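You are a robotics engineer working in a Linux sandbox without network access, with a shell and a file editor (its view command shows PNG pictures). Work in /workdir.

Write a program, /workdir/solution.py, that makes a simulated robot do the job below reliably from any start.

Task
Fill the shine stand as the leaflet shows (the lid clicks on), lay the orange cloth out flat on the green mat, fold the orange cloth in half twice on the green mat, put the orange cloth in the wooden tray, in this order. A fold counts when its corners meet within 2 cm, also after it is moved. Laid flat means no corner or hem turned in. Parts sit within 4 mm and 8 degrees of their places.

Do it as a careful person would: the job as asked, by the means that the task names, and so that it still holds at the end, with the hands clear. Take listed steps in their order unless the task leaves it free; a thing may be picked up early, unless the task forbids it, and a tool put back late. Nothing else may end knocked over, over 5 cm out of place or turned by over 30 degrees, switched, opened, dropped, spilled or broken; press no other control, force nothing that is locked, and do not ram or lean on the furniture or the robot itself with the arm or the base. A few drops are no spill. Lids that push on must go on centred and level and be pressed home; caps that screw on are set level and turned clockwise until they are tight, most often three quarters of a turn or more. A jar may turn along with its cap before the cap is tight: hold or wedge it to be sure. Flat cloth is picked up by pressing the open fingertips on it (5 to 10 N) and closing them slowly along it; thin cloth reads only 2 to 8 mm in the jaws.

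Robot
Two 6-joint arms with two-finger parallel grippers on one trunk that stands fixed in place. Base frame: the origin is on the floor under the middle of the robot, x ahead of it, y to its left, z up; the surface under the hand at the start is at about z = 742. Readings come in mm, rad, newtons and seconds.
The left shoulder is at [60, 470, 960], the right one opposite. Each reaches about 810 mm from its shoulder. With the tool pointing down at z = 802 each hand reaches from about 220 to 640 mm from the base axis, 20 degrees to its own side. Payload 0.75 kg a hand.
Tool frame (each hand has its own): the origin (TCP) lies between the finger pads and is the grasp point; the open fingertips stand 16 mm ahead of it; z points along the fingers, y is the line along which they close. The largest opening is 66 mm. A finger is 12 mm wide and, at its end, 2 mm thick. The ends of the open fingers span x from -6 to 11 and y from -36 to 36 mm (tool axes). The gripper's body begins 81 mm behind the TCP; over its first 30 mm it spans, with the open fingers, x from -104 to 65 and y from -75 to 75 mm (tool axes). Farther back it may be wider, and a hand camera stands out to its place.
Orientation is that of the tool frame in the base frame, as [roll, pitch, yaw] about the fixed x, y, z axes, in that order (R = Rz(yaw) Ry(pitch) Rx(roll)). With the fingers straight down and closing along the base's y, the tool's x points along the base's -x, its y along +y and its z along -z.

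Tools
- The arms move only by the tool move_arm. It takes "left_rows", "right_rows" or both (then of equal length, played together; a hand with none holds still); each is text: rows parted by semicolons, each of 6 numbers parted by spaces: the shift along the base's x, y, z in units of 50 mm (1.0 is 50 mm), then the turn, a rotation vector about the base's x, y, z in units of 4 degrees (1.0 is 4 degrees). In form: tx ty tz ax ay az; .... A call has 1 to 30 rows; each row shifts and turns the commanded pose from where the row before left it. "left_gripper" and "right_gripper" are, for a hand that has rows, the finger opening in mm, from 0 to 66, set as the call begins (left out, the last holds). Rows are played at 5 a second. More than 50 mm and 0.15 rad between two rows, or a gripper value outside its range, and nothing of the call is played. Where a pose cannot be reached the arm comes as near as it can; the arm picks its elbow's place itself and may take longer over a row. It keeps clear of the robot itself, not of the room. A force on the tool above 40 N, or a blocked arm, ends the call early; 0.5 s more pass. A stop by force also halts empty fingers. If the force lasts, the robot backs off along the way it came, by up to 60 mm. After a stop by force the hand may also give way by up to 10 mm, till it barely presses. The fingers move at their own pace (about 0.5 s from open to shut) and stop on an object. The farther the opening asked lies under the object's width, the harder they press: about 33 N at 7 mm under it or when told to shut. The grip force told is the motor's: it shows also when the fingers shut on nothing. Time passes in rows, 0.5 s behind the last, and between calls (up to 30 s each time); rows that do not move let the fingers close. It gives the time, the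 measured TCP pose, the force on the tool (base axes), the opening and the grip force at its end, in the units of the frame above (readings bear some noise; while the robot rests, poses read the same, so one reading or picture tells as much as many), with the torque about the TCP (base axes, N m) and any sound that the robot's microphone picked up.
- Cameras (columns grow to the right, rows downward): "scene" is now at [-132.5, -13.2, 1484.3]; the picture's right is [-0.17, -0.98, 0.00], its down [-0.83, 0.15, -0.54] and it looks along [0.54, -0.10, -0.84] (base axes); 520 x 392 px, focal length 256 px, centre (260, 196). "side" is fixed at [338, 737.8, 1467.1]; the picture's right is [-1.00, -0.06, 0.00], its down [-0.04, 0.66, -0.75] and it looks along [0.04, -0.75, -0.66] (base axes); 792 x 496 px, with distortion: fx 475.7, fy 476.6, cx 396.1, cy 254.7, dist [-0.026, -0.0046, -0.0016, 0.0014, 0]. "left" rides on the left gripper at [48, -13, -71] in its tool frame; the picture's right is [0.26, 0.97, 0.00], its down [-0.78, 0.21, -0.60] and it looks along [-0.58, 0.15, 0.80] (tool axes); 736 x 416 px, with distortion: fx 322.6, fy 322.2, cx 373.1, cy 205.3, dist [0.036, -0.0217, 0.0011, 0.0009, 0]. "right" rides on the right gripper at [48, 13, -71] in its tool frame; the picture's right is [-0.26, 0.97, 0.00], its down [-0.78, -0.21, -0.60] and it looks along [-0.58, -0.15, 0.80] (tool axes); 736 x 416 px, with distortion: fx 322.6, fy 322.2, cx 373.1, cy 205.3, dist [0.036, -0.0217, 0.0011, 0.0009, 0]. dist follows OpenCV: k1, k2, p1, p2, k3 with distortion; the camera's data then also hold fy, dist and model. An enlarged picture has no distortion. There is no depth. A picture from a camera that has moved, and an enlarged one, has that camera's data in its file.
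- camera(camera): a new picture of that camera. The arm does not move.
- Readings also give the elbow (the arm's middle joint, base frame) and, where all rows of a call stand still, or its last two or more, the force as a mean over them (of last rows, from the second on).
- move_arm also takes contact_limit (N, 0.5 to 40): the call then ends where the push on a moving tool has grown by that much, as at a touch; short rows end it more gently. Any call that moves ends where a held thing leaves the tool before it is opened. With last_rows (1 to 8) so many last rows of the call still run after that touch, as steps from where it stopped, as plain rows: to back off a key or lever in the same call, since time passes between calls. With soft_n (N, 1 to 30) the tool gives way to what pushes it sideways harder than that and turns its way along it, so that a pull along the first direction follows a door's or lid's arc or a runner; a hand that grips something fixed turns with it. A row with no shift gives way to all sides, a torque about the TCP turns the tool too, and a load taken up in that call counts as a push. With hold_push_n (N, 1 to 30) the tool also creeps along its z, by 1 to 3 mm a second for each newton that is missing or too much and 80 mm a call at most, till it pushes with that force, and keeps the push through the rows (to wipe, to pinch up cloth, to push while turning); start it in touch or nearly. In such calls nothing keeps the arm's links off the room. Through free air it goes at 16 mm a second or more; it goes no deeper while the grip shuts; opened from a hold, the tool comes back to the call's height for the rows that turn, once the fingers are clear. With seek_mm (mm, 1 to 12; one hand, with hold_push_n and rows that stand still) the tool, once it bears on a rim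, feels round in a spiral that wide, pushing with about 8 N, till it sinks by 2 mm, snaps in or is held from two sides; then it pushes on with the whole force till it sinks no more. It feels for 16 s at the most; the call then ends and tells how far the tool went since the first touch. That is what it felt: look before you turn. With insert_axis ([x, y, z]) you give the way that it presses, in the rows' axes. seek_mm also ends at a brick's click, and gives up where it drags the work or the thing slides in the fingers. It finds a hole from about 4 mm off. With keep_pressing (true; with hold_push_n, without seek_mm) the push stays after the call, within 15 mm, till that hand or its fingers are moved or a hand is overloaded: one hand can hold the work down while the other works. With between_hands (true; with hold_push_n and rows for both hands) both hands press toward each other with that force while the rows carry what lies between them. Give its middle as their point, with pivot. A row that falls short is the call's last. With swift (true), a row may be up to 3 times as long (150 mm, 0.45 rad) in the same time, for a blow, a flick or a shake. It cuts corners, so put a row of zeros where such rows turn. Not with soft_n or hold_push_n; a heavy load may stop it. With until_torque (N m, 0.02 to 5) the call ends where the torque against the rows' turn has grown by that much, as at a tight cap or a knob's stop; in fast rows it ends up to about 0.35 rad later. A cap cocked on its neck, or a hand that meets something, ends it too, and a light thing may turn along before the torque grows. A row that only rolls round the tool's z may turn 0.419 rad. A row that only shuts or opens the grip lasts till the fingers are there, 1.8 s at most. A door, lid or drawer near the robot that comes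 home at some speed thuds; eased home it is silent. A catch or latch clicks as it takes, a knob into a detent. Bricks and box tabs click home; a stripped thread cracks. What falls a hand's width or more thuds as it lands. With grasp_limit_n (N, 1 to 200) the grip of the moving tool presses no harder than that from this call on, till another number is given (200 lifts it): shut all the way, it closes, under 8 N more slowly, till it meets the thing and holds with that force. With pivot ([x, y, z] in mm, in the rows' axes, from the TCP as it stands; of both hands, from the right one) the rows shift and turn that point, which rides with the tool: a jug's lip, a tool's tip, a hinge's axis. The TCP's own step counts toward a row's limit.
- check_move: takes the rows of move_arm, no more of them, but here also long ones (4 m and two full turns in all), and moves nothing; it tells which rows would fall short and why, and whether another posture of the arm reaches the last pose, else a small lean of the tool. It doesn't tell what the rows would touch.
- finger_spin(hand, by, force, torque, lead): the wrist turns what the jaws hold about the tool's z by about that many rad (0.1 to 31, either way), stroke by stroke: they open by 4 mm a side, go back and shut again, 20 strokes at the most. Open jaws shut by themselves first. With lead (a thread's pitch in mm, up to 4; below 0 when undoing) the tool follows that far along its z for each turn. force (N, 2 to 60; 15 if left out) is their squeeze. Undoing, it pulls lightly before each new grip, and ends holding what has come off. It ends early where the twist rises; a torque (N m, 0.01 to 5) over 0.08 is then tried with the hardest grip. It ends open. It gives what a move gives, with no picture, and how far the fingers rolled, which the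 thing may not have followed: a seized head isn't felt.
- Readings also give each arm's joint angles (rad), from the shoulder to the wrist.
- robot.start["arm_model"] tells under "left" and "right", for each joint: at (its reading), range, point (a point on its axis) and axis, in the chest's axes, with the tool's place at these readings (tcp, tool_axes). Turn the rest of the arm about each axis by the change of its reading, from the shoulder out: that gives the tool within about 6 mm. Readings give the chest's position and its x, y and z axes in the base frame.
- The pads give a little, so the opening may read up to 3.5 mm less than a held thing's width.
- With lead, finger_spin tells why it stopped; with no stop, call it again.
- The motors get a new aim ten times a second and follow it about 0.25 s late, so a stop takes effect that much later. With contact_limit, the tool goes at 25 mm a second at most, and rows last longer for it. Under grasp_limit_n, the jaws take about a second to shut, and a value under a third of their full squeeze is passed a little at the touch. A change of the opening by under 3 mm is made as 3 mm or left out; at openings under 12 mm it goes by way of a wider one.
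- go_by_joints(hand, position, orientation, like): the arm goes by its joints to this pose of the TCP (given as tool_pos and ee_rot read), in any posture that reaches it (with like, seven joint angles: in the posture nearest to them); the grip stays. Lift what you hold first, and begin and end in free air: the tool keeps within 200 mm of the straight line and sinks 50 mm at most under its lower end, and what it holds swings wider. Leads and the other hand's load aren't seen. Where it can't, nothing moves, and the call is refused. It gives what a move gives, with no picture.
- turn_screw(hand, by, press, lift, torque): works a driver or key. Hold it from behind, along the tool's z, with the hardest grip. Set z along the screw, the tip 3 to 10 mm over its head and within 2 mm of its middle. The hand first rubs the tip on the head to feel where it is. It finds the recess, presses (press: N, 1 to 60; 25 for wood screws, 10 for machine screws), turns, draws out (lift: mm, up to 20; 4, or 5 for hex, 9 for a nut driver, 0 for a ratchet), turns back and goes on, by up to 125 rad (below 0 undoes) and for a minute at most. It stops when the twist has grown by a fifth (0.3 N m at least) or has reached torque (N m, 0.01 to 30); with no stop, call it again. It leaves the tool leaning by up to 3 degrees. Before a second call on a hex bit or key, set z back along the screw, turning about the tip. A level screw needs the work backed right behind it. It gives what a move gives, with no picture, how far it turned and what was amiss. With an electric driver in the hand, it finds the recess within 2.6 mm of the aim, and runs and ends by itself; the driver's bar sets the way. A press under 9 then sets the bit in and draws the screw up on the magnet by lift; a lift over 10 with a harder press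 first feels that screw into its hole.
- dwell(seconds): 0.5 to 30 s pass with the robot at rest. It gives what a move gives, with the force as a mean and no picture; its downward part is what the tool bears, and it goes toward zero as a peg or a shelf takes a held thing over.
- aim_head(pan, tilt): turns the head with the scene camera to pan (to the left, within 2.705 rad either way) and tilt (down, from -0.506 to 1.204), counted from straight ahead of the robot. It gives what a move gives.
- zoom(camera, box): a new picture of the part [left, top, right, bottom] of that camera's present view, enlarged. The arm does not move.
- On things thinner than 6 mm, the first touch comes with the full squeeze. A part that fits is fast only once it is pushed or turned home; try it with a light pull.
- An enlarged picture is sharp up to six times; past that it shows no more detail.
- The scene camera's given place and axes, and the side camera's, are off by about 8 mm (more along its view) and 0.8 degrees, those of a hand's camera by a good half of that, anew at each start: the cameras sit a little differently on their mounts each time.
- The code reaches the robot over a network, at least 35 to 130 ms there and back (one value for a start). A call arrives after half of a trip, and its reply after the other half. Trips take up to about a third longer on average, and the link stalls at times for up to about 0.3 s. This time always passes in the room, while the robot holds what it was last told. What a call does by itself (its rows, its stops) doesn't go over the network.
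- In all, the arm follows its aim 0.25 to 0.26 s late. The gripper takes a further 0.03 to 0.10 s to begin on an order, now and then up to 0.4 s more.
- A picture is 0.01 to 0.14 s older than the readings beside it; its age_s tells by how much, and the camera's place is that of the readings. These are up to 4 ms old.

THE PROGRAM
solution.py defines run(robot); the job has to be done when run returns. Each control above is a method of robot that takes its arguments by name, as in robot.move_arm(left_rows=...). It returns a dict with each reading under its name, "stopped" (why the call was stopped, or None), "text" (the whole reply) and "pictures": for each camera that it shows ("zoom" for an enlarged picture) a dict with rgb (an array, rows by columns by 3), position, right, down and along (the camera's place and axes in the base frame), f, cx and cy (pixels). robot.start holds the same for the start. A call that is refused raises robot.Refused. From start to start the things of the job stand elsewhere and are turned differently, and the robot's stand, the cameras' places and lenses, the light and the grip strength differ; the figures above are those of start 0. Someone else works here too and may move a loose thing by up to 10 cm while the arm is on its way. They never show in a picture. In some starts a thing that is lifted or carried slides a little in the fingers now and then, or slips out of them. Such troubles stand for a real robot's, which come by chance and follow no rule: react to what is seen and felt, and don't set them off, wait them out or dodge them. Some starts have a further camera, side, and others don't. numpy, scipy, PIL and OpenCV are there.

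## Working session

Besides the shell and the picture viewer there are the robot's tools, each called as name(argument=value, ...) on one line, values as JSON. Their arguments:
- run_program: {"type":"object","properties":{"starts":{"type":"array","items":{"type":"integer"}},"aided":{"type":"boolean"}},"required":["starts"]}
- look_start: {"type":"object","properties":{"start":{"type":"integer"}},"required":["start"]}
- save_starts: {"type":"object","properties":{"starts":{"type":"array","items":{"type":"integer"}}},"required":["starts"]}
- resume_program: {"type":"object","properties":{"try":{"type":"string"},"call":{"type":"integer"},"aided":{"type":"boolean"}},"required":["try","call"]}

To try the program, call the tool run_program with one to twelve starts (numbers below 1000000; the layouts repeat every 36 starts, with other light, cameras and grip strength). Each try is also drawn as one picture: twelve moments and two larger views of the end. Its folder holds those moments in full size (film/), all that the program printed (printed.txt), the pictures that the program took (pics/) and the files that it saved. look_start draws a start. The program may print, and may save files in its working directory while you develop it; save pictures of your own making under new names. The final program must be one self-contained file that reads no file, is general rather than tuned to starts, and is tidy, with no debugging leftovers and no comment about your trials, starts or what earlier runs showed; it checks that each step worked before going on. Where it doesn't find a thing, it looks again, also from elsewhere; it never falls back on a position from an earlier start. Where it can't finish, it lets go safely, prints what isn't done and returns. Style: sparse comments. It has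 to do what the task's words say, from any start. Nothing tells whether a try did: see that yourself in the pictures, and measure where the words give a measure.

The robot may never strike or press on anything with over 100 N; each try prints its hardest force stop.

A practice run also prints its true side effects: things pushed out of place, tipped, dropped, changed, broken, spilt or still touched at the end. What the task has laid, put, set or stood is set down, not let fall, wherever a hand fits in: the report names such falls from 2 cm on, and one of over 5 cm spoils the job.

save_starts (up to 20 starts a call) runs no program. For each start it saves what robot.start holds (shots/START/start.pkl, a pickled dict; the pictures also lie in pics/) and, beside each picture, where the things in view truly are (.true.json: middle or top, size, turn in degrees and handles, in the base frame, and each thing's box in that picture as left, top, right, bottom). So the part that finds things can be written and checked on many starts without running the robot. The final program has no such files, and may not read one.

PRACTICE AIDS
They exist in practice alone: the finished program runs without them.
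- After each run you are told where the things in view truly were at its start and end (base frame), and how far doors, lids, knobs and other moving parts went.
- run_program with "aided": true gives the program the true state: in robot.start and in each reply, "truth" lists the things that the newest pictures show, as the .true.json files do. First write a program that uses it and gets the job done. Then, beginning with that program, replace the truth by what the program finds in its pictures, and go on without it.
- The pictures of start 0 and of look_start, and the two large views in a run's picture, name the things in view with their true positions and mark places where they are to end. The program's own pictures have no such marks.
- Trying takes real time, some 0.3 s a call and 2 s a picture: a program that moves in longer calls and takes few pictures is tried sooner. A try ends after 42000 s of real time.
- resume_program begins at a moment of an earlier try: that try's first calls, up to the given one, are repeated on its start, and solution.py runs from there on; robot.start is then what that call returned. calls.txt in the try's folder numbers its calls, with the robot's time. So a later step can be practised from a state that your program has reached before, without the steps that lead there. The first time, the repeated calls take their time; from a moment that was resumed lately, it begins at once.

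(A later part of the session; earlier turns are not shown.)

```bash
cd /workdir; cat src/clothvis.py; cat src/pair.py; cat dev/ab3.py; cat dev/ab4.py
```

```text
from core import *
from calib import *
from clear import *

# ---------------------------------------------------------------- seeing the cloth

CLOTH_WIDTH, CLOTH_LENGTH = 290.0, 350.0


def chroma(rgb):
    logs = np.log(blur(rgb, 0.8) + 8)
    return logs[..., :2] - logs[..., 1:]


def cloth_mask(view, mat):
    """Orange on the mat, and where it goes on past the mat's edge."""
    pixels = np.stack(np.meshgrid(*map(np.arange, view.size)), -1)
    beyond = np.abs(mat.local(view.on_level(pixels, MAT_Z))[..., :2]).max(-1) - MAT_HALF
    tint = chroma(view.rgb)
    red, light = tint[..., 0], blur(view.rgb[..., 0], 0.8)
    sure = cv2.erode(largest_blob((beyond < -4) & (red > 0.2) & (tint[..., 1] > 0.25)), disc(3)) > 0
    if sure.sum() < 200:
        return None
    cloth, bright = np.median(red[sure]), np.median(light[sure])
    rim = (beyond > 4) & (beyond < 14) & (light > 0.4 * bright)
    wood = np.percentile(red[rim], 40) if rim.any() else 0.4 * cloth
    green = (beyond < -4) & (red < -0.2)
    dull = np.median(light[green]) if green.any() else 0.3 * bright
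    on_mat = (beyond < -1.5) & (red > 0.08) & ((light > (bright + dull) / 2) | (red > 0.6 * cloth))
    off_mat = (beyond < 90) & (red > 0.3 * wood + 0.7 * cloth) & (light > 0.75 * bright)
    mask = cv2.morphologyEx((on_mat | off_mat).astype(np.uint8), cv2.MORPH_OPEN, disc(1))
    labels = cv2.connectedComponents(mask)[1]
    return ndimage.binary_fill_holes(labels == np.bincount(labels[sure & (mask > 0)]).argmax())


def even_outline(view, mask, z):
    """The mask's outline at height z, anticlockwise, a point to the millimetre."""
    points = view.on_level(ndimage.gaussian_filter1d(outline(mask), 0.8, axis=0, mode="wrap"), z)
    if cv2.contourArea(points[:, :2].astype(np.float32), True) < 0:
        points = points[::-1]
    points = np.r_[points, points[:1]]
    run = np.r_[0, np.cumsum(norm(np.diff(points, axis=0)))]
    return np.stack([np.interp(np.arange(0, run[-1]), run, column) for column in points.T], -1)


class Corner:
    """A corner of an outline, from straight lines fitted to either side of it."""

    def __init__(self, edge, index, span=32):
        self.index = index
        lines, self.kink = [], 0.0
        for side in (-1, 1):
            points = edge[(index + side * np.arange(5, 55)) % len(edge), :2]
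            self.kink = max(self.kink, np.ptp(points @ np.linalg.svd(points - points.mean(0))[2][1]))
            points = edge[(index + side * np.arange(6, span)) % len(edge), :2]
            direction = np.linalg.svd(points - points.mean(0))[2][0]
            lines.append((points.mean(0), direction * np.sign(direction @ (points[-1] - points[0]))))
        (a, u), (b, v) = lines
        self.angle = np.arccos(np.clip(u @ v, -1, 1))
        self.inward = heading(u + v)
        meet = a + u * np.linalg.lstsq(np.c_[u, -v], b - a, rcond=None)[0][0]
        self.p = at_height(meet if norm(meet - edge[index, :2]) < 7 else edge[index], MAT_Z)
        self.bluntness = norm(meet - edge[index, :2])


class ClothShape:
    def __init__(self, view, mask, z=MAT_Z + 2):
        self.view, self.mask = view, mask
        self.edge = edge = even_outline(view, mask, z)
        flat = edge[:, :2].astype(np.float32)
        self.area = cv2.contourArea(flat)
        moments = cv2.moments(flat)
        self.centre = np.array([moments["m10"] / moments["m00"], moments["m01"] / moments["m00"], MAT_Z])
        before, after = unit(edge - np.roll(edge, 16, 0)), unit(np.roll(edge, -16, 0) - edge)
        turn = np.arctan2(np.cross(before, after)[:, 2], (before * after).sum(1))
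        sharp = (turn == ndimage.maximum_filter1d(turn, 31, mode="wrap")) & (turn > 0.8)
        self.corners = [Corner(edge, index) for index in np.flatnonzero(sharp)]

    def box(self):
        """The smallest box round the cloth: its pose, turned least from the base's axes, and its sides."""
        centre, size, angle = cv2.minAreaRect(self.edge[:, :2].astype(np.float32))
        yaw = wrap(np.radians(angle), np.pi / 2)
        swapped = abs(np.sin(np.radians(angle) - yaw)) > 0.5
        return Pose(at_height(centre, MAT_Z), rot_z(yaw)), np.array(size[::-1] if swapped else size)

    def corner_toward(self, frame, way):
        return Corner(self.edge, (frame.local(self.edge)[:, :2] @ way).argmax())

    def extremes(self):
        """The outermost corners: near left, near right, far right, far left."""
        return [self.corner_toward(self.box()[0], way) for way in ((-1, 1), (-1, -1), (1, -1), (1, 1))]

    def edge_at(self, frame, x):
        """The outline's point at x on the frame's +y side."""
        local = frame.local(self.edge)
        y = (local[:, 1] - 9 * np.maximum(np.abs(local[:, 0] - x) - 5, 0)).max()
        return at_height(frame.apply([x, y, 0]), MAT_Z)

    def sides(self):
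        """The lengths of the near, right, far and left side."""
        points = np.array([corner.p for corner in self.extremes()])
        return norm(points - np.roll(points, -1, 0))

    def slant(self):
        """The cloth is cut a little askew: 1 if its diagonal from near right to far left is the longer one, else -1."""
        a, b, c, d = (corner.p for corner in self.extremes())
        return 1 if norm(b - d) > norm(a - c) + 4 else -1

    def creases(self, margin):
        """The area of the dark lines that tucks and edges make more than margin inside the outline."""
        scale, light = self.view.scale(self.centre), blur(self.view.rgb[..., 0], 0.7)
        dark = light < 0.7 * cv2.morphologyEx(light, cv2.MORPH_CLOSE, disc(4 * scale))
        return cv2.erode(self.mask.astype(np.uint8), disc(margin * scale))[dark].sum() / scale ** 2

    def measures(self, long, short, leeway):
        """Whether it is about a rectangle of that size."""
        size = np.sort(self.box()[1])
        return np.abs(size - [short, long]).max() < leeway and self.area > 0.8 * size.prod()

    def is_doubled(self):
        return self.measures(CLOTH_WIDTH + 25, CLOTH_LENGTH / 2 + 13, 28)

    def is_flat(self, leeway):
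        log('is_flat', I(self.sides()), I([c.kink for c in self.extremes()]), I([c.angle * 57.3 for c in self.extremes()]), int(self.creases(4)), round(self.area / 290 / 350, 3))  # DEV
        return (self.area > 0.97 * CLOTH_WIDTH * CLOTH_LENGTH and self.creases(4) < 15
                and (self.sides() > [CLOTH_WIDTH - 10 - leeway, CLOTH_LENGTH - 11 - leeway] * 2).all()
                and all(corner.kink < 6.5 + leeway and 1.2 < corner.angle < 1.85 + leeway / 16
                        for corner in self.extremes()))

    def is_folded_once(self):
        log('is_folded', I(self.sides()), int(self.creases(4)))  # DEV
        return self.creases(14) < 17 and np.abs(self.sides() - [CLOTH_WIDTH + 6, CLOTH_LENGTH / 2 + 3] * 2).max() < 19

    def is_folded_twice(self):
        return self.measures(CLOTH_LENGTH / 2 + 10, CLOTH_WIDTH / 2 + 18, 24)

    def still_in(self, view, mat):
        """Whether a new picture, in which the arms may hide much, has the outline in the same place."""
        outward = np.cross(unit(np.roll(self.edge, -6, 0) - np.roll(self.edge, 6, 0)), UP)
        points = np.array([self.edge - 4 * outward, self.edge + 4 * outward])
        points = points[:, np.abs(mat.local(points[1])[:, :2]).max(1) < MAT_HALF - 3]
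        red = sample(chroma(view.rgb), view.project(points))[..., 0] * [[1], [-1]]
        log('still', (red > 0.25).sum(), (red < -0.25).sum())  # DEV
        return (red < -0.25).sum() < 25 + 0.05 * (red > 0.25).sum()


def outlooks(rig, point, radius):
    """Views of a place from the head, and then from the right hand if that is idle."""
    arm = rig.right
    for view in (rig.head_view(point, radius + more) for more in (0, 160)):
        hide_arm(view, arm)
        yield view
    if norm(arm.aim.p - arm.home.p) < 40:
        view = look_from_hand(rig, arm, point, distance=380)
        rig.park(arm)
        yield view


def see_cloth(rig, mat, point=None, radius=330, height=2):
    for view in outlooks(rig, mat.p - [25, 0, 0] if point is None else point, radius):
        mask = cloth_mask(view, mat)
        if mask is not None:
            return ClothShape(view, mask, MAT_Z + height)
    raise Trouble("the cloth was not found on the mat")


def far_corner(edge, frame, side):
    """An outline's far corner on that side of the frame; midway between those of two layers where both show."""
    local = frame.local(edge)[:, :2] * [1, side]
    near = norm(local - local[local.sum(1).argmax()]) < 24
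    return at_height(edge[near][(local[near] @ [[2, 1], [1, 2]]).argmax(0)].mean(0), MAT_Z)


def corner_under_hand(rig, arm, mat, expected):
    """Finds a corner anew that lies below the cloth which the hand holds."""
    view = hand_view(rig, arm)
    cv2.imwrite('v_low%s.png' % arm.side[0], view.rgb[..., ::-1])  # DEV
    mask = cloth_mask(view, mat)
    edge = np.empty((0, 3)) if mask is None else even_outline(view, mask, MAT_Z + 3)
    below = arm.pose.local(edge)[:, 1] * np.sign(arm.pose.R[2, 1]) < -12
    edge = edge[below & (norm(edge - expected.p) < 55)]
    found = far_corner(edge, expected, 1 if arm is rig.left else -1) if len(edge) else expected.p
    return Pose(found, expected.R) if norm(found - expected.p) < 20 else expected


def see_cloth_in_tray(rig, tray, earlier):
    """Finds the cloth against the wood by the tint that it had in an earlier picture."""
    view = rig.head_view(tray.p, 260)
    like = (chroma(view.rgb) > 0.72 * np.median(chroma(earlier.view.rgb)[earlier.mask], 0)).all(2)
    mask = largest_blob(cv2.morphologyEx(like.astype(np.uint8), cv2.MORPH_OPEN, disc(3)))
    if mask.sum() < 500:
        return None
    return ClothShape(view, cv2.fillConvexPoly(mask, cv2.convexHull(np.int32(outline(mask))), 1) > 0, MAT_Z + 8)
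from core import *
from clear import *

# ---------------------------------------------------------------- two hands on one hem

TILTS, ROLLS = np.radians(np.arange(-78, 79, 2.0)), np.radians(np.arange(-78, 79, 2.0))


def lean_costs(arm, tip, frame, side, tilt, roll):
    """For each tilt along the hem, the cost of the best lean across it with which the arm reaches tip."""
    tilts, rolls = np.meshgrid(TILTS, ROLLS, indexing="ij")
    back = np.stack([np.cos(tilts) * np.sin(rolls), np.sin(tilts), np.cos(tilts) * np.cos(rolls)], -1) @ frame.R.T
    excess = arm.overreach(tip + (HAND + FINGERTIP[2]) * back, -back)
    level = 400 if tip[2] < MAT_Z + 8 else 1
    weights = (1, level) if side % 2 else (level, 1)
    cost = weights[0] * (tilts - tilt) ** 2 + weights[1] * (rolls - roll) ** 2 + 10 * excess
    return cost.min(1), ROLLS[cost.argmin(1)]


def finger_pose(frame, tip, side, tilt, roll):
    """The tool with its fingertips at tip and its bracket turned by side right angles from the frame's x."""
    axes = frame.R @ rot_y(roll) @ rot([-tilt, 0, 0]) @ rot_z(side * np.pi / 2) @ TOOL_DOWN
    return Pose(tip - axes @ FINGERTIP + 6 * abs(axes[2, 0]) * UP, axes)


def hand_at(arm, frame, spot, side, roll=0.0, tilt=0.0):
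    tip = frame.apply(spot)
    costs, rolls = lean_costs(arm, tip, frame, side, tilt, roll)
    return finger_pose(frame, tip, side, TILTS[costs.argmin()], rolls[costs.argmin()])


def hands_at(arms, frame, spots, roll=0.0, sides=(1, -1), tilts=(0, 0)):
    """Poses for the hands on the frame's +y and -y side, leaning no more than reach and room ask."""
    tips = frame.apply(spots)
    height = tips[:, 2].min() - MAT_Z
    (first, rolls_a), (second, rolls_b) = (lean_costs(arm, tip, frame, side, tilt, roll)
                                           for arm, tip, side, tilt in zip(arms, tips, sides, tilts))
    a, b = np.meshgrid(TILTS, TILTS, indexing="ij")
    room = norm(tips[0] - tips[1]) * np.cos((a + b) / 2) + np.where(a > b, 90, 220) * (a - b) - 146
    room -= 45 * (sides[0] == sides[1])
    grazing = np.maximum(np.maximum(a, -b) - 0.55 - height / 150, 0)
    i, j = np.unravel_index((first[:, None] + second + 0.02 * np.maximum(-room, 0) + 50 * grazing).argmin(), a.shape)
    return {arms[0]: finger_pose(frame, tips[0], sides[0], TILTS[i], rolls_a[i]),
            arms[1]: finger_pose(frame, tips[1], sides[1], TILTS[j], rolls_b[j])}
"per start: all layer offsets after the first fold and in the tray"
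import glob,re,sys,numpy as np
M={**{k:'495,-100' for k in(0,2,3,4,6,9,10,11,17)},1:'445,-100',14:'445,-100',7:'445,-150',15:'495,-150',8:'495,-200',5:'545,-150',13:'545,-150',16:'545,-150',12:'545,-200'}
def load(runs):
  for d in sum([sorted(glob.glob('/workdir/runs/%s_*'%r)) for r in runs],[]):
    S={}; redo=''
    for l in open(d+'/log.txt'):
        w=l.split(); m=re.search(r'\[\[.*?\]\]',l); c=m and np.array(eval(m.group(0)))
        if l.startswith('NOTE turn_over'): redo+='T'
        if c is None or len(c)!=4 or w[0] not in('NOTE','TR'): continue
        k=w[1]
        if k=='fold1': c=np.c_[-c[:,1],c[:,0],c[:,2]]
        elif k in('face','r0','r1','r2','tow','tray'): c=np.c_[c[:,1],-c[:,0],c[:,2]]
        S[k]=c
    if 'tray' in S: yield d,redo,S
off=lambda c:np.r_[(c[2]-c[1])[:2],(c[3]-c[0])[:2],((c[0]+c[3]-c[1]-c[2])/2)[:2]]
sp=lambda c:np.linalg.norm(c[:,None]-c,axis=-1).max()
if __name__=='__main__':
  print(' '*24+' F1 Rx  Ry  Lx  Ly | tray Rx  Ry  Lx  Ly  dx  dy | z | end')
  for d,redo,S in load(sys.argv[1:]):
    print('%s %-13s %2s'%(M.get(int(d.split('start')[-1])%36),d.split('/')[-1],redo),'%3d '*4%tuple(off(S['fold1'])[:4]),'|    ','%3d '*6%tuple(off(S['tray'])),'|','%2d '*4%tuple(S['tray'][:,2]),'| %.0f'%sp(S['tray']))
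"spread after the second fold, after the slide, and in the tray"
import sys; sys.path.insert(0,'/workdir/dev')
from ab3 import *
for r in sys.argv[1:]:
    R=[(d.split('start')[-1]+redo,S) for d,redo,S in load([r])]
    print(r,*['%s:%s/%.0f/%.0f'%(n,'%.0f'%sp(S['fold2']) if 'fold2' in S else '-',sp(S['face']),sp(S['tray'])) for n,S in R])
    for k in('fold1','fold2','face','tray'):
        v=np.array([np.r_[off(S[k]),S[k][:,2]] for n,S in R if k in S and 'T' not in n]); print('   %5s'%k,*['%s %5.1f±%.1f'%a for a in zip('Rx Ry Lx Ly dx dy zFL zFR zNR zNL'.split(),v.mean(0),v.std(0))])
```

```bash
cd /workdir; cat src/devlib.py; python3 dev/ab3.py 085; python3 dev/ab4.py 085
```

```text
import os,pickle,time,sys
from core import *
np.set_printoptions(precision=1,suppress=True,linewidth=190)
class Proxy:
    "records every call, for offline work"
    def __init__(s,robot): s._r=robot; s.start=robot.start; s.Refused=robot.Refused; s.calls=[]; s.truth={t['name']:t for t in robot.start.get('truth',[])}
    def __getattr__(s,n):
        f=getattr(s._r,n)
        def g(**k):
            try: r=f(**k)
            except s.Refused as e: log('REFUSED',len(s.calls),n,e); raise
            s.calls.append((n,k,r))
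            if r.get('pictures'): s.truth.update({t['name']:t for t in r.get('truth',[])})
            if r['stopped']: log('STOPPED',len(s.calls),r['stopped'])
            if not r.get('pictures'):
                for l in r['text'].split('\n'):
                    if not l.startswith(('t:','left_','right_','left joints','right joints','chest','head pan','stops so far')) and l.strip() and l!=r['stopped']: log('TEXT',len(s.calls),l[:200])
            return r
        return g
_f=None
def log(*a,**k):
    global _f
    if _f is None: _f=open('log.txt','w')
    print(*a,file=_f,flush=True,**k)
def save_state(rig,name,**extra):
    r=rig.robot; rig.robot=None
    pickle.dump((rig,extra),open(name+'.pkl','wb')); rig.robot=r; log('state',name,'at call',len(r.calls))
def load_state(robot,path):
    rig,extra=pickle.load(open(path,'rb')); rig.robot=robot; rig.snaps=0; return rig,extra
def cloth_truth(rig,mat,tag=''):
    v=rig.head_view(mat.p-[25,0,0],310); t=rig.robot.truth['orange cloth']; c=np.array(t['own_corners'])
    log(tag,len(rig.robot.calls),'cloth',(c-at_height(mat.p,0)).astype(int).tolist(),t['lies_open'],t['top_z'],'sides',norm(c-np.roll(c,-1,0)))
    return c
def peek(rig,p,r=150):
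    if 'side' not in SIDE: return
    v=SIDE['side']; c=v.project(p); h=r*v.scale(p)*np.array([1,.63])
    rig.robot.zoom(camera='side',box=[float(x) for x in np.r_[c-h,c+h]])
SIDE={}
def side_init(rig):
    try: SIDE['side']=View(rig.robot.camera(camera='side')['pictures']['side'])
    except Exception as e: log('no side',e)
S6=[1,1,1,57,57,57]
def st(rig,tag,*arms):
    log(tag,len(rig.robot.calls),*['%s %.1f %.1f %.1f F%d %d %d o%.1f'%(a.side[0],*a.aim.twist_to(a.pose)[:3],*a.force.round(),a.opening) for a in arms or rig.arms])
def begin(robot):
    from calib import find_mat,calibrate_hands
    robot=Proxy(robot); rig=Rig(robot); path='/workdir/cache/%d.pkl'%start_no()
    if os.path.exists(path):
        old,ex=pickle.load(open(path,'rb')); mat,tm=ex['mat'],ex['true_mat']; rig.head=old.head
        for a,b in zip(rig.arms,old.arms): a.calibration=b.calibration; a.lead=b.lead
        for arm in rig.arms: rig.jump(arm,arm.home)
        rig.take(robot.aim_head(pan=-0.06,tilt=0.88)); rig.take(robot.dwell(seconds=.5))
        from calib import fit_grid
        rig.head=rig.head.placed(fit_grid(rig.head_view(mat.p-[25,0,0],310),mat,(8,4,2))[0].pose)
    else:
        for arm in rig.arms: rig.jump(arm,arm.home)
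        mat=find_mat(rig); tm=np.array(robot.truth['green mat']['top'])
        calibrate_hands(rig,mat); rig.park(); save_state(rig,'cal',mat=mat,true_mat=tm)
    from calib import recentre
    mat=recentre(rig,mat); side_init(rig); TM.append(tm)
    return rig,mat
TM=[]
def resume(robot,path):
    rig,ex=load_state(Proxy(robot),'/workdir/runs/'+path+'.pkl'); TM.append(ex['true_mat']); side_init(rig); return rig,ex['mat']
def checkpoint(rig,mat,name): save_state(rig,name,mat=mat,true_mat=TM[0])
def start_no(): return int(os.getcwd().split('start')[-1].split('_')[0])
def ctruth(rig,tag=''):
    t=rig.robot.truth.get('orange cloth')
    if not t or not TM: return
    c=np.array(t['own_corners'])-TM[0]
    log(tag,len(rig.robot.calls),'TRUE',c.astype(int).tolist(),t['lies_open'],t['top_z'],'sides',norm(c-np.roll(c,-1,0)))
    return c
NAMES={'wax tin':'small wax tin','tin lid':'blue tin lid','bottle':'white lotion bottle','dauber':'dauber','brush':'red shine brush'}
def ptruth(rig,mat,kind,pose):
    t=rig.robot.truth.get(NAMES[kind.name])
    if not t or not TM: return ''
    return 'TRUE %.1f %.1f %.1f t%d'%(*(mat.apply(np.array(t['centre'])-TM[0])-pose.apply([0,0,kind.height/2])),t['tilt'])
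KEPT=[]
def keep(name,*a):
    KEPT.append(name); pickle.dump(a,open('k%02d %s.pkl'%(len(KEPT),name),'wb'))

_play=Rig.play
def _checked(self,paths,**k):
    from clear import hand_points,Solid
    from scipy.spatial import cKDTree
    P=hand_points(40); B=Solid(Pose([-120,0,0]),(300,700),0,870); n=len(next(iter(paths.values()))); gap=body=stand=999
    for i in list(range(0,n,2))+[n-1]:
        a,b=[(paths[x][i] if x in paths else x.aim).apply(P) for x in self.arms]
        gap=min(gap,cKDTree(a).query(b[::2],distance_upper_bound=60)[0].min()); body=min(body,B.distance(a).min(),B.distance(b).min())
        if VS or self.obstacles: stand=min(stand,*[S.distance(np.r_[a,b]).min() for S in VS or self.obstacles])
    if gap<1 or body<0 or stand<20: log('TEXT close',len(self.robot.calls),'gap %.0f body %.0f stand %.0f'%(gap,body,stand))
    return _play(self,paths,**k)
Rig.play=_checked
def spread(c,n):
    if c is None: return ''
    d=c[:,None]-c[None]
    if n==1: d=np.array([c[3]-c[0],c[2]-c[1]])
    return 'xy %.0f 3d %.0f'%(norm(d[...,:2]).max(),norm(d).max())+(' %s'%d.astype(int).tolist() if n==1 else '')
def snap(rig,name,point,radius):
    v=rig.head_view(point,radius); cv2.imwrite('v_%s.png'%name,v.rgb[...,::-1]); return v
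def sidesnap(rig,name,p,r):
    if 'side' not in SIDE: return
    v=SIDE['side']; c=v.project(p); h=r*v.scale(p)*np.array([1,.63])
    cv2.imwrite('v_%s.png'%name,rig.robot.zoom(camera='side',box=[float(x) for x in np.r_[c-h,c+h]])['pictures']['zoom']['rgb'][...,::-1])

def true_corners(f): return f.mat.apply(np.array(f.rig.robot.truth['orange cloth']['own_corners'])-TM[0])
def I(v): return str(np.round(v).astype(int).tolist()).replace(' ','')
def note(f,name,shape,F,pts=()):
    cv2.imwrite('v_%s.png'%name,shape.view.rgb[...,::-1]); c=true_corners(f); keep(name,shape.view,f.mat,F,c)
    log('NOTE',name,'FL,FR,NR,NL',I(F.local(c)),'seen',I(F.local(pts)[:,:2]) if len(pts) else '')

VS=[]
def virtual_stand(mat):
    from things import BOTTLE_POCKET,BUSH,TIN_POCKET,SLOT
    from clear import Solid,post
    S=mat@Pose([25.5,325,0])
    VS[:]=[Solid(S,(65,90),0,758),post(S.apply([*BOTTLE_POCKET,0]),16,818),post(S.apply([*BUSH,0]),13,854),post(S.apply([*TIN_POCKET,0]),27,782),Solid(S@Pose([*SLOT,0]),(17,55),0,780)]
def again(f,step,s):
    from cloth import Mishap
    for k in range(3):
        try: return step(s)
        except Mishap as e:
            log('TROUBLE',step.__name__,e)
            if 'pinch' not in str(e) and 'moved' not in str(e): raise
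            f.rig.move({a:[a.aim.shifted(-UP*15*(a.opening<15))] for a in f.rig.arms},step=10)
            f.rig.move({a:[a.aim.shifted(UP*110)] for a in f.rig.arms},grip=40,step=15); f.rig.park(); s=f.see()
    raise Trouble('gave up')

def away(rig):
    "fewer things in view at the end"
    rig.robot.aim_head(pan=-2.6,tilt=-.4)
    if min(a.opening for a in rig.arms)>15: rig.move({a:[a.tool(a.shoulder+[420,0,330],0,1.5)] for a in rig.arms})
Arm.cocked=False; Rig.obstacles=[]

def report(f,step,s):
    name=dict(spread='flat0',flatten='flat',fold_once='fold1',fold_again='fold2',stow='tray').get(step,step); c=true_corners(f)
    note(f,name,s,f.place if name=='fold2' else f.mat)
    if 'flat' in name: log('RESULT flat',f.rig.robot.truth['orange cloth']['lies_open'],I(norm(c-np.roll(c,-1,0))))
    if name=='fold1': log('RESULT f1',spread(c,1))
    if name=='fold2': log('RESULT f2',spread(c,2),I(f.place.local(c)))
    if name=='face': log('RESULT face',spread(c,2))
    if name=='tray': log('RESULT stow',spread(c,2),I(f.mat.local(c)))
    else: checkpoint(f.rig,f.mat,name)
                         F1 Rx  Ry  Lx  Ly | tray Rx  Ry  Lx  Ly  dx  dy | z | end
495,-100 085_start0        11   7   9   5  |      -2  -3  -9   7   2   3  |  8  4  5  7  | 11
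445,-100 085_start1        11   4  10   5  |      -1  -2  -7  10   3   5  | 14  4  4 10  | 13
545,-200 085_start12       11  -2   6   4  |      -3  -6  -4  12   2   3  | 13  4  4 10  | 14
545,-150 085_start13    T  16  10  12  -5  |      18  18   0  16  13  -1  | 10  4  4  8  | 27
495,-150 085_start15       11   3  10  -1  |       0  -3  -7   8   3   3  | 12  4  5  9  | 11
545,-150 085_start16        7  -2   5   9  |       1  -5  -3  14   5   5  | 12  4  5  9  | 16
495,-100 085_start3     T  15   4   8  -7  |      14   9 -11   6  12   5  | 12  4  4 13  | 27
545,-150 085_start5         6  -4   4   3  |      -3 -11  -3   8   1  -1  | 10  4  4  8  | 13
445,-150 085_start7        11   3  10   2  |      -2  -4  -5   9   6   3  | 11  4  4  9  | 12
495,-200 085_start8     T  20   8  14  -6  |      20  15 -16   0  11  -5  |  7  4  4 10  | 29
495,-100 085_start9         7   2   4   7  |      -3  -2  -3  14   3   7  | 10  4  4  8  | 16
085 0:18/19/11 1:18/17/13 12:15/15/14 13T:28/29/27 15:19/19/11 16:15/15/16 3T:19/18/27 5:15/14/13 7:17/17/12 8T:27/26/29 9:16/17/16
   fold1 Rx   9.4±2.1 Ry   1.4±3.5 Lx   7.2±2.6 Ly   4.2±2.9 dx -294.9±1.0 dy  -3.1±5.1 zFL   1.0±0.0 zFR   1.0±0.0 zNR   1.6±0.7 zNL   3.0±0.5
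   fold2 Rx   7.1±2.7 Ry  -4.6±3.1 Lx  -8.5±4.3 Ly   6.5±3.4 dx   1.9±1.9 dy   4.7±1.9 zFL  12.4±1.2 zFR   1.0±0.0 zNR   1.2±0.4 zNL   9.6±1.9
    face Rx   7.6±2.1 Ry  -3.9±3.2 Lx -10.4±3.7 Ly   5.4±3.8 dx   2.1±1.8 dy   5.1±2.2 zFL  10.6±1.8 zFR   1.0±0.0 zNR   1.2±0.4 zNL   8.4±1.5
    tray Rx  -1.6±1.4 Ry  -4.5±2.8 Lx  -5.1±2.1 Ly  10.2±2.6 dx   3.4±1.6 dy   3.6±2.3 zFL  11.2±1.8 zFR   4.0±0.0 zNR   4.4±0.5 zNL   8.8±1.0
```

```bash
cd /workdir; for s in 3 8 13 14; do echo == $s; grep -A14 'forced' runs/085_start$s/log.txt | cut -c1-190; done; grep -h '^lift' runs/08[45]*/log.txt | awk '{print $10,$18}' | tr '\n' ';' | cut -c1-1500
```

```text
== 3
SAY turn forced
still 1204 0
shut 65 l -1.3 1.8 -1.2 F1 -1 10 o2.7 r 1.8 -1.4 -0.1 F-1 -1 11 o4.5
lift 66 l 0.0 -0.4 0.2 F-1 0 -3 o2.7 r 4.8 0.9 3.6 F2 2 -3 o2.1
NOTE turn_over FL,FR,NR,NL [[-164,190,1],[-129,-102,1],[-77,-97,5],[-57,191,2]] seen 
state turn_over at call 74
still 1239 6
shut 82 l 1.2 1.8 -0.8 F0 1 9 o2.4 r 0.9 -0.3 -0.1 F0 -1 13 o3.0
lift 83 l 1.1 1.1 0.5 F0 1 -2 o2.4 r 1.6 2.3 1.5 F1 1 -3 o2.4
NOTE flat0 FL,FR,NR,NL [[-202,142,1],[-202,-153,1],[150,-157,1],[149,142,4]] seen 
RESULT flat 1.0 [295,352,299,351]
state flat0 at call 92
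still 1791 2
is_flat [300,356,301,355] [2,2,3,2] [82,87,97,85] 0 1.023
NOTE flat FL,FR,NR,NL [[-205,144,1],[-206,-154,1],[150,-157,1],[149,142,4]] seen 
== 8
SAY turn forced
still 1193 0
shut 68 l -1.0 -2.3 -0.8 F1 -2 10 o4.3 r -2.2 0.0 -1.4 F-1 0 9 o2.9
lift 69 l -1.6 -0.7 -2.3 F0 0 -2 o2.3 r 0.8 1.8 -0.3 F0 0 -4 o2.8
NOTE turn_over FL,FR,NR,NL [[-146,222,1],[-162,-70,1],[-65,-91,2],[-70,202,4]] seen 
state turn_over at call 77
still 1168 0
shut 84 l 4.1 3.1 -0.3 F1 0 9 o2.3 r -0.3 -1.2 -0.8 F0 0 10 o2.3
lift 85 l 4.0 3.1 -0.2 F0 0 -3 o2.3 r 2.8 1.2 2.5 F1 0 -3 o2.3
NOTE flat0 FL,FR,NR,NL [[-204,142,1],[-170,-150,1],[184,-114,3],[144,185,5]] seen 
RESULT flat 1.0 [294,356,302,351]
state flat0 at call 95
still 1939 10
is_flat [303,359,301,361] [2,3,1,2] [80,85,90,83] 0 1.028
NOTE flat FL,FR,NR,NL [[-209,145,1],[-170,-152,1],[184,-113,3],[144,185,5]] seen 
== 13
SAY turn forced
still 1212 10
shut 60 l -0.6 -1.9 -0.5 F0 0 9 o2.3 r -0.2 1.3 -1.0 F1 0 9 o2.3
lift 61 l -2.2 -2.2 0.2 F0 -1 -2 o2.3 r 0.6 2.9 -0.6 F1 0 -3 o2.3
NOTE turn_over FL,FR,NR,NL [[-145,199,1],[-132,-96,1],[-62,-96,3],[-63,196,3]] seen 
state turn_over at call 69
still 1218 6
shut 77 l 3.6 0.9 -0.0 F2 -1 12 o2.3 r 0.1 -1.8 -1.2 F-1 0 9 o2.3
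lift 78 l 1.1 0.1 2.7 F1 -2 -3 o2.3 r 2.2 -0.9 0.8 F0 0 -3 o2.3
NOTE flat0 FL,FR,NR,NL [[-204,141,1],[-182,-152,7],[170,-131,1],[147,166,9]] seen 
RESULT flat 1.0 [294,353,298,352]
state flat0 at call 87
still 1833 0
is_flat [297,350,299,368] [1,2,2,3] [82,97,94,77] 0 1.025
NOTE flat FL,FR,NR,NL [[-209,145,1],[-187,-154,5],[169,-131,1],[147,165,9]] seen 
== 14
SAY turn forced
still 1212 0
shut 65 l 0.7 0.8 -0.8 F-1 1 8 o2.9 r -2.0 1.8 -0.7 F1 0 11 o3.9
lift 66 l 2.4 -2.7 -0.5 F0 0 -4 o2.6 r 0.1 4.4 2.0 F0 1 -1 o3.4
NOTE turn_over FL,FR,NR,NL [[-50,20,1],[-39,-82,1],[-26,-97,1],[-28,189,1]] seen 
state turn_over at call 74
still 915 11
shut 83 l 0.4 0.6 1.7 F-1 1 12 o3.1 r 2.6 -1.9 -0.2 F4 2 10 o2.1
lift 84 l -1.3 -1.2 -0.4 F1 -1 -3 o3.1 r 1.8 2.0 -0.5 F1 0 -2 o2.1
NOTE flat0 FL,FR,NR,NL [[-68,-15,1],[103,51,1],[-190,-138,1],[-151,38,1]] seen 
RESULT flat 0.57 [183,349,180,98]
state flat0 at call 93
SAY flatten the cloth does not lie flat
SAY turn_over no two corners of the cloth are in sight
SAY turn_over no two corners of the cloth are in sight
o2.3 o2.3;o2.3 o2.3;o2.2 o2.2;o2.2 o2.2;o2.3 o2.3;o2.2 o2.7;o2.3 o2.9;o2.2 o2.2;o2.2 o2.3;o2.4 o2.4;o2.4 o2.4;o2.4 o2.4;o2.4 o2.4;o2.3 o2.4;o2.4 o2.4;o2.3 o2.3;o2.3 o2.1;o2.3 o2.1;o2.2 o2.3;o2.3 o2.3;o2.2 o2.2;o2.2 o2.2;o2.2 o2.4;o3.0 o2.2;o2.2 o2.3;o2.2 o2.3;o2.2 o2.3;o2.3 o2.3;o2.3 o2.3;o2.3 o2.3;o2.5 o2.2;o2.2 o2.2;o2.2 o2.2;o2.2 o2.2;o2.7 o2.3;o2.3 o2.3;o2.3 o2.3;o2.3 o2.3;o2.3 o2.7;o2.1 o2.3;o2.1 o2.1;o2.6 o3.4;o3.1 o2.1;o2.1 o2.3;o2.3 o2.3;o2.3 o2.3;o2.3 o2.3;o2.4 o2.4;o2.4 o2.4;o2.7 o2.1;o2.4 o2.4;o2.4 o2.4;o2.4 o2.4;o2.4 o2.4;o2.3 o2.3;o2.3 o2.3;o2.3 o2.3;o2.3 o2.2;o2.3 o2.8;o2.3 o2.3;o2.3 o2.3;o2.4 o2.3;o2.3 o2.3;
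```

```bash
cd /workdir; grep -h 'SAY\|TROUBLE' runs/07[5-9]*/log.txt runs/08*/log.txt | cut -c1-100 | sort | uniq -c | sort -rn; ls -d runs/07[5-9]* runs/08* | grep -c start; grep -l 'SAY' runs/07[5-9]*/log.txt runs/08*/log.txt | while read f; do echo $f $(grep -h SAY $f | cut -c1-70 | tr '\n' '|'); done
```

```text
     32 SAY turn_over no two corners of the cloth are in sight
     32 SAY spread no two corners of the cloth are in sight
     18 SAY flatten the cloth does not lie flat
     12 TROUBLE the cloth could not be folded neatly
     11 SAY fold_again a move was cut short
     10 SAY spread a move was cut short
      7 SAY turn_over a move was cut short
      4 SAY turn forced
      3 SAY turn_over the pinch missed
      2 SAY turn_over the cloth was moved
      2 SAY spread the pinch missed
      2 SAY spread the cloth was moved
      2 SAY fold_again the corners could not be taken together
      1 TROUBLE the dauber was not found
      1 SAY stow the fold was not caught
      1 SAY fold_once the corners of the first fold do not meet
104
runs/076_start0/log.txt SAY fold_again the corners could not be taken together|SAY fold_again the corners could not be taken together|SAY spread a move was cut short|SAY spread a move was cut short|SAY turn_over a move was cut short|
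runs/076_start5/log.txt SAY stow the fold was not caught|
runs/077_start12/log.txt SAY flatten the cloth does not lie flat|
runs/078_start16/log.txt SAY fold_again a move was cut short|
runs/080_start73/log.txt SAY flatten the cloth does not lie flat|SAY flatten the cloth does not lie flat|SAY flatten the cloth does not lie flat|SAY flatten the cloth does not lie flat|SAY flatten the cloth does not lie flat|
runs/080_start85/log.txt SAY spread the pinch missed|
runs/081_start109/log.txt SAY fold_again a move was cut short|SAY flatten the cloth does not lie flat|SAY turn_over the pinch missed|SAY spread no two corners of the cloth are in sight|SAY spread no two corners of the cloth are in sight|SAY spread no two corners of the cloth are in sight|SAY spread no two corners of the cloth are in sight|SAY spread no two corners of the cloth are in sight|SAY spread no two corners of the cloth are in sight|SAY spread no two corners of the cloth are in sight|SAY spread no two corners of the cloth are in sight|SAY turn_over no two corners of the cloth are in sight|SAY turn_over no two corners of the cloth are in sight|SAY turn_over no two corners of the cloth are in sight|SAY turn_over no two corners of the cloth are in sight|
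runs/081_start115/log.txt SAY fold_again a move was cut short|SAY flatten the cloth does not lie flat|SAY spread the cloth was moved|SAY spread a move was cut short|SAY spread the cloth was moved|SAY spread the pinch missed|SAY spread a move was cut short|SAY turn_over the cloth was moved|SAY flatten the cloth does not lie flat|
runs/081_start116/log.txt SAY fold_again a move was cut short|SAY spread a move was cut short|SAY turn_over a move was cut short|SAY flatten the cloth does not lie flat|SAY turn_over no two corners of the cloth are in sight|SAY turn_over no two corners of the cloth are in sight|SAY turn_over no two corners of the cloth are in sight|SAY turn_over no two corners of the cloth are in sight|
runs/081_start121/log.txt SAY fold_again a move was cut short|SAY flatten the cloth does not lie flat|SAY turn_over a move was cut short|SAY spread a move was cut short|SAY turn_over a move was cut short|
runs/081_start156/log.txt SAY flatten the cloth does not lie flat|
runs/081_start74/log.txt SAY fold_again a move was cut short|SAY flatten the cloth does not lie flat|SAY turn_over a move was cut short|SAY spread a move was cut short|SAY turn_over a move was cut short|
runs/081_start76/log.txt SAY fold_again a move was cut short|SAY flatten the cloth does not lie flat|SAY spread no two corners of the cloth are in sight|SAY spread no two corners of the cloth are in sight|SAY spread no two corners of the cloth are in sight|SAY spread no two corners of the cloth are in sight|SAY spread no two corners of the cloth are in sight|SAY spread no two corners of the cloth are in sight|SAY spread no two corners of the cloth are in sight|SAY spread no two corners of the cloth are in sight|SAY turn_over no two corners of the cloth are in sight|SAY turn_over no two corners of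 the cloth are in sight|SAY turn_over no two corners of the cloth are in sight|SAY turn_over no two corners of the cloth are in sight|
runs/081_start82/log.txt SAY fold_again a move was cut short|SAY spread a move was cut short|SAY turn_over the pinch missed|SAY turn_over the pinch missed|SAY turn_over the cloth was moved|SAY spread no two corners of the cloth are in sight|SAY spread no two corners of the cloth are in sight|SAY spread no two corners of the cloth are in sight|SAY spread no two corners of the cloth are in sight|SAY spread no two corners of the cloth are in sight|SAY spread no two corners of the cloth are in sight|SAY spread no two corners of the cloth are in sight|SAY spread no two corners of the cloth are in sight|SAY turn_over no two corners of the cloth are in sight|SAY turn_over no two corners of the cloth are in sight|SAY turn_over no two corners of the cloth are in sight|SAY turn_over no two corners of the cloth are in sight|
runs/081_start83/log.txt SAY fold_again a move was cut short|SAY spread a move was cut short|SAY flatten the cloth does not lie flat|SAY spread a move was cut short|SAY turn_over a move was cut short|
runs/081_start89/log.txt SAY fold_again a move was cut short|SAY flatten the cloth does not lie flat|SAY turn_over no two corners of the cloth are in sight|SAY turn_over no two corners of the cloth are in sight|SAY turn_over no two corners of the cloth are in sight|SAY turn_over no two corners of the cloth are in sight|SAY spread no two corners of the cloth are in sight|SAY spread no two corners of the cloth are in sight|SAY spread no two corners of the cloth are in sight|SAY spread no two corners of the cloth are in sight|SAY turn_over no two corners of the cloth are in sight|SAY turn_over no two corners of the cloth are in sight|SAY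 turn_over no two corners of the cloth are in sight|SAY turn_over no two corners of the cloth are in sight|
runs/084_start183/log.txt SAY fold_once the corners of the first fold do not meet|
runs/084_start187/log.txt SAY fold_again a move was cut short|
runs/084_start192/log.txt SAY flatten the cloth does not lie flat|
runs/085_start13/log.txt SAY turn forced|
runs/085_start14/log.txt SAY turn forced|SAY flatten the cloth does not lie flat|SAY turn_over no two corners of the cloth are in sight|SAY turn_over no two corners of the cloth are in sight|SAY turn_over no two corners of the cloth are in sight|SAY turn_over no two corners of the cloth are in sight|SAY spread no two corners of the cloth are in sight|SAY spread no two corners of the cloth are in sight|SAY spread no two corners of the cloth are in sight|SAY spread no two corners of the cloth are in sight|SAY turn_over no two corners of the cloth are in sight|SAY turn_over no two corners of the cloth are in sight|SAY turn_over no two corners of the cloth are in sight|SAY turn_over no two corners of the cloth are in sight|
runs/085_start3/log.txt SAY turn forced|
runs/085_start8/log.txt SAY turn forced|
```

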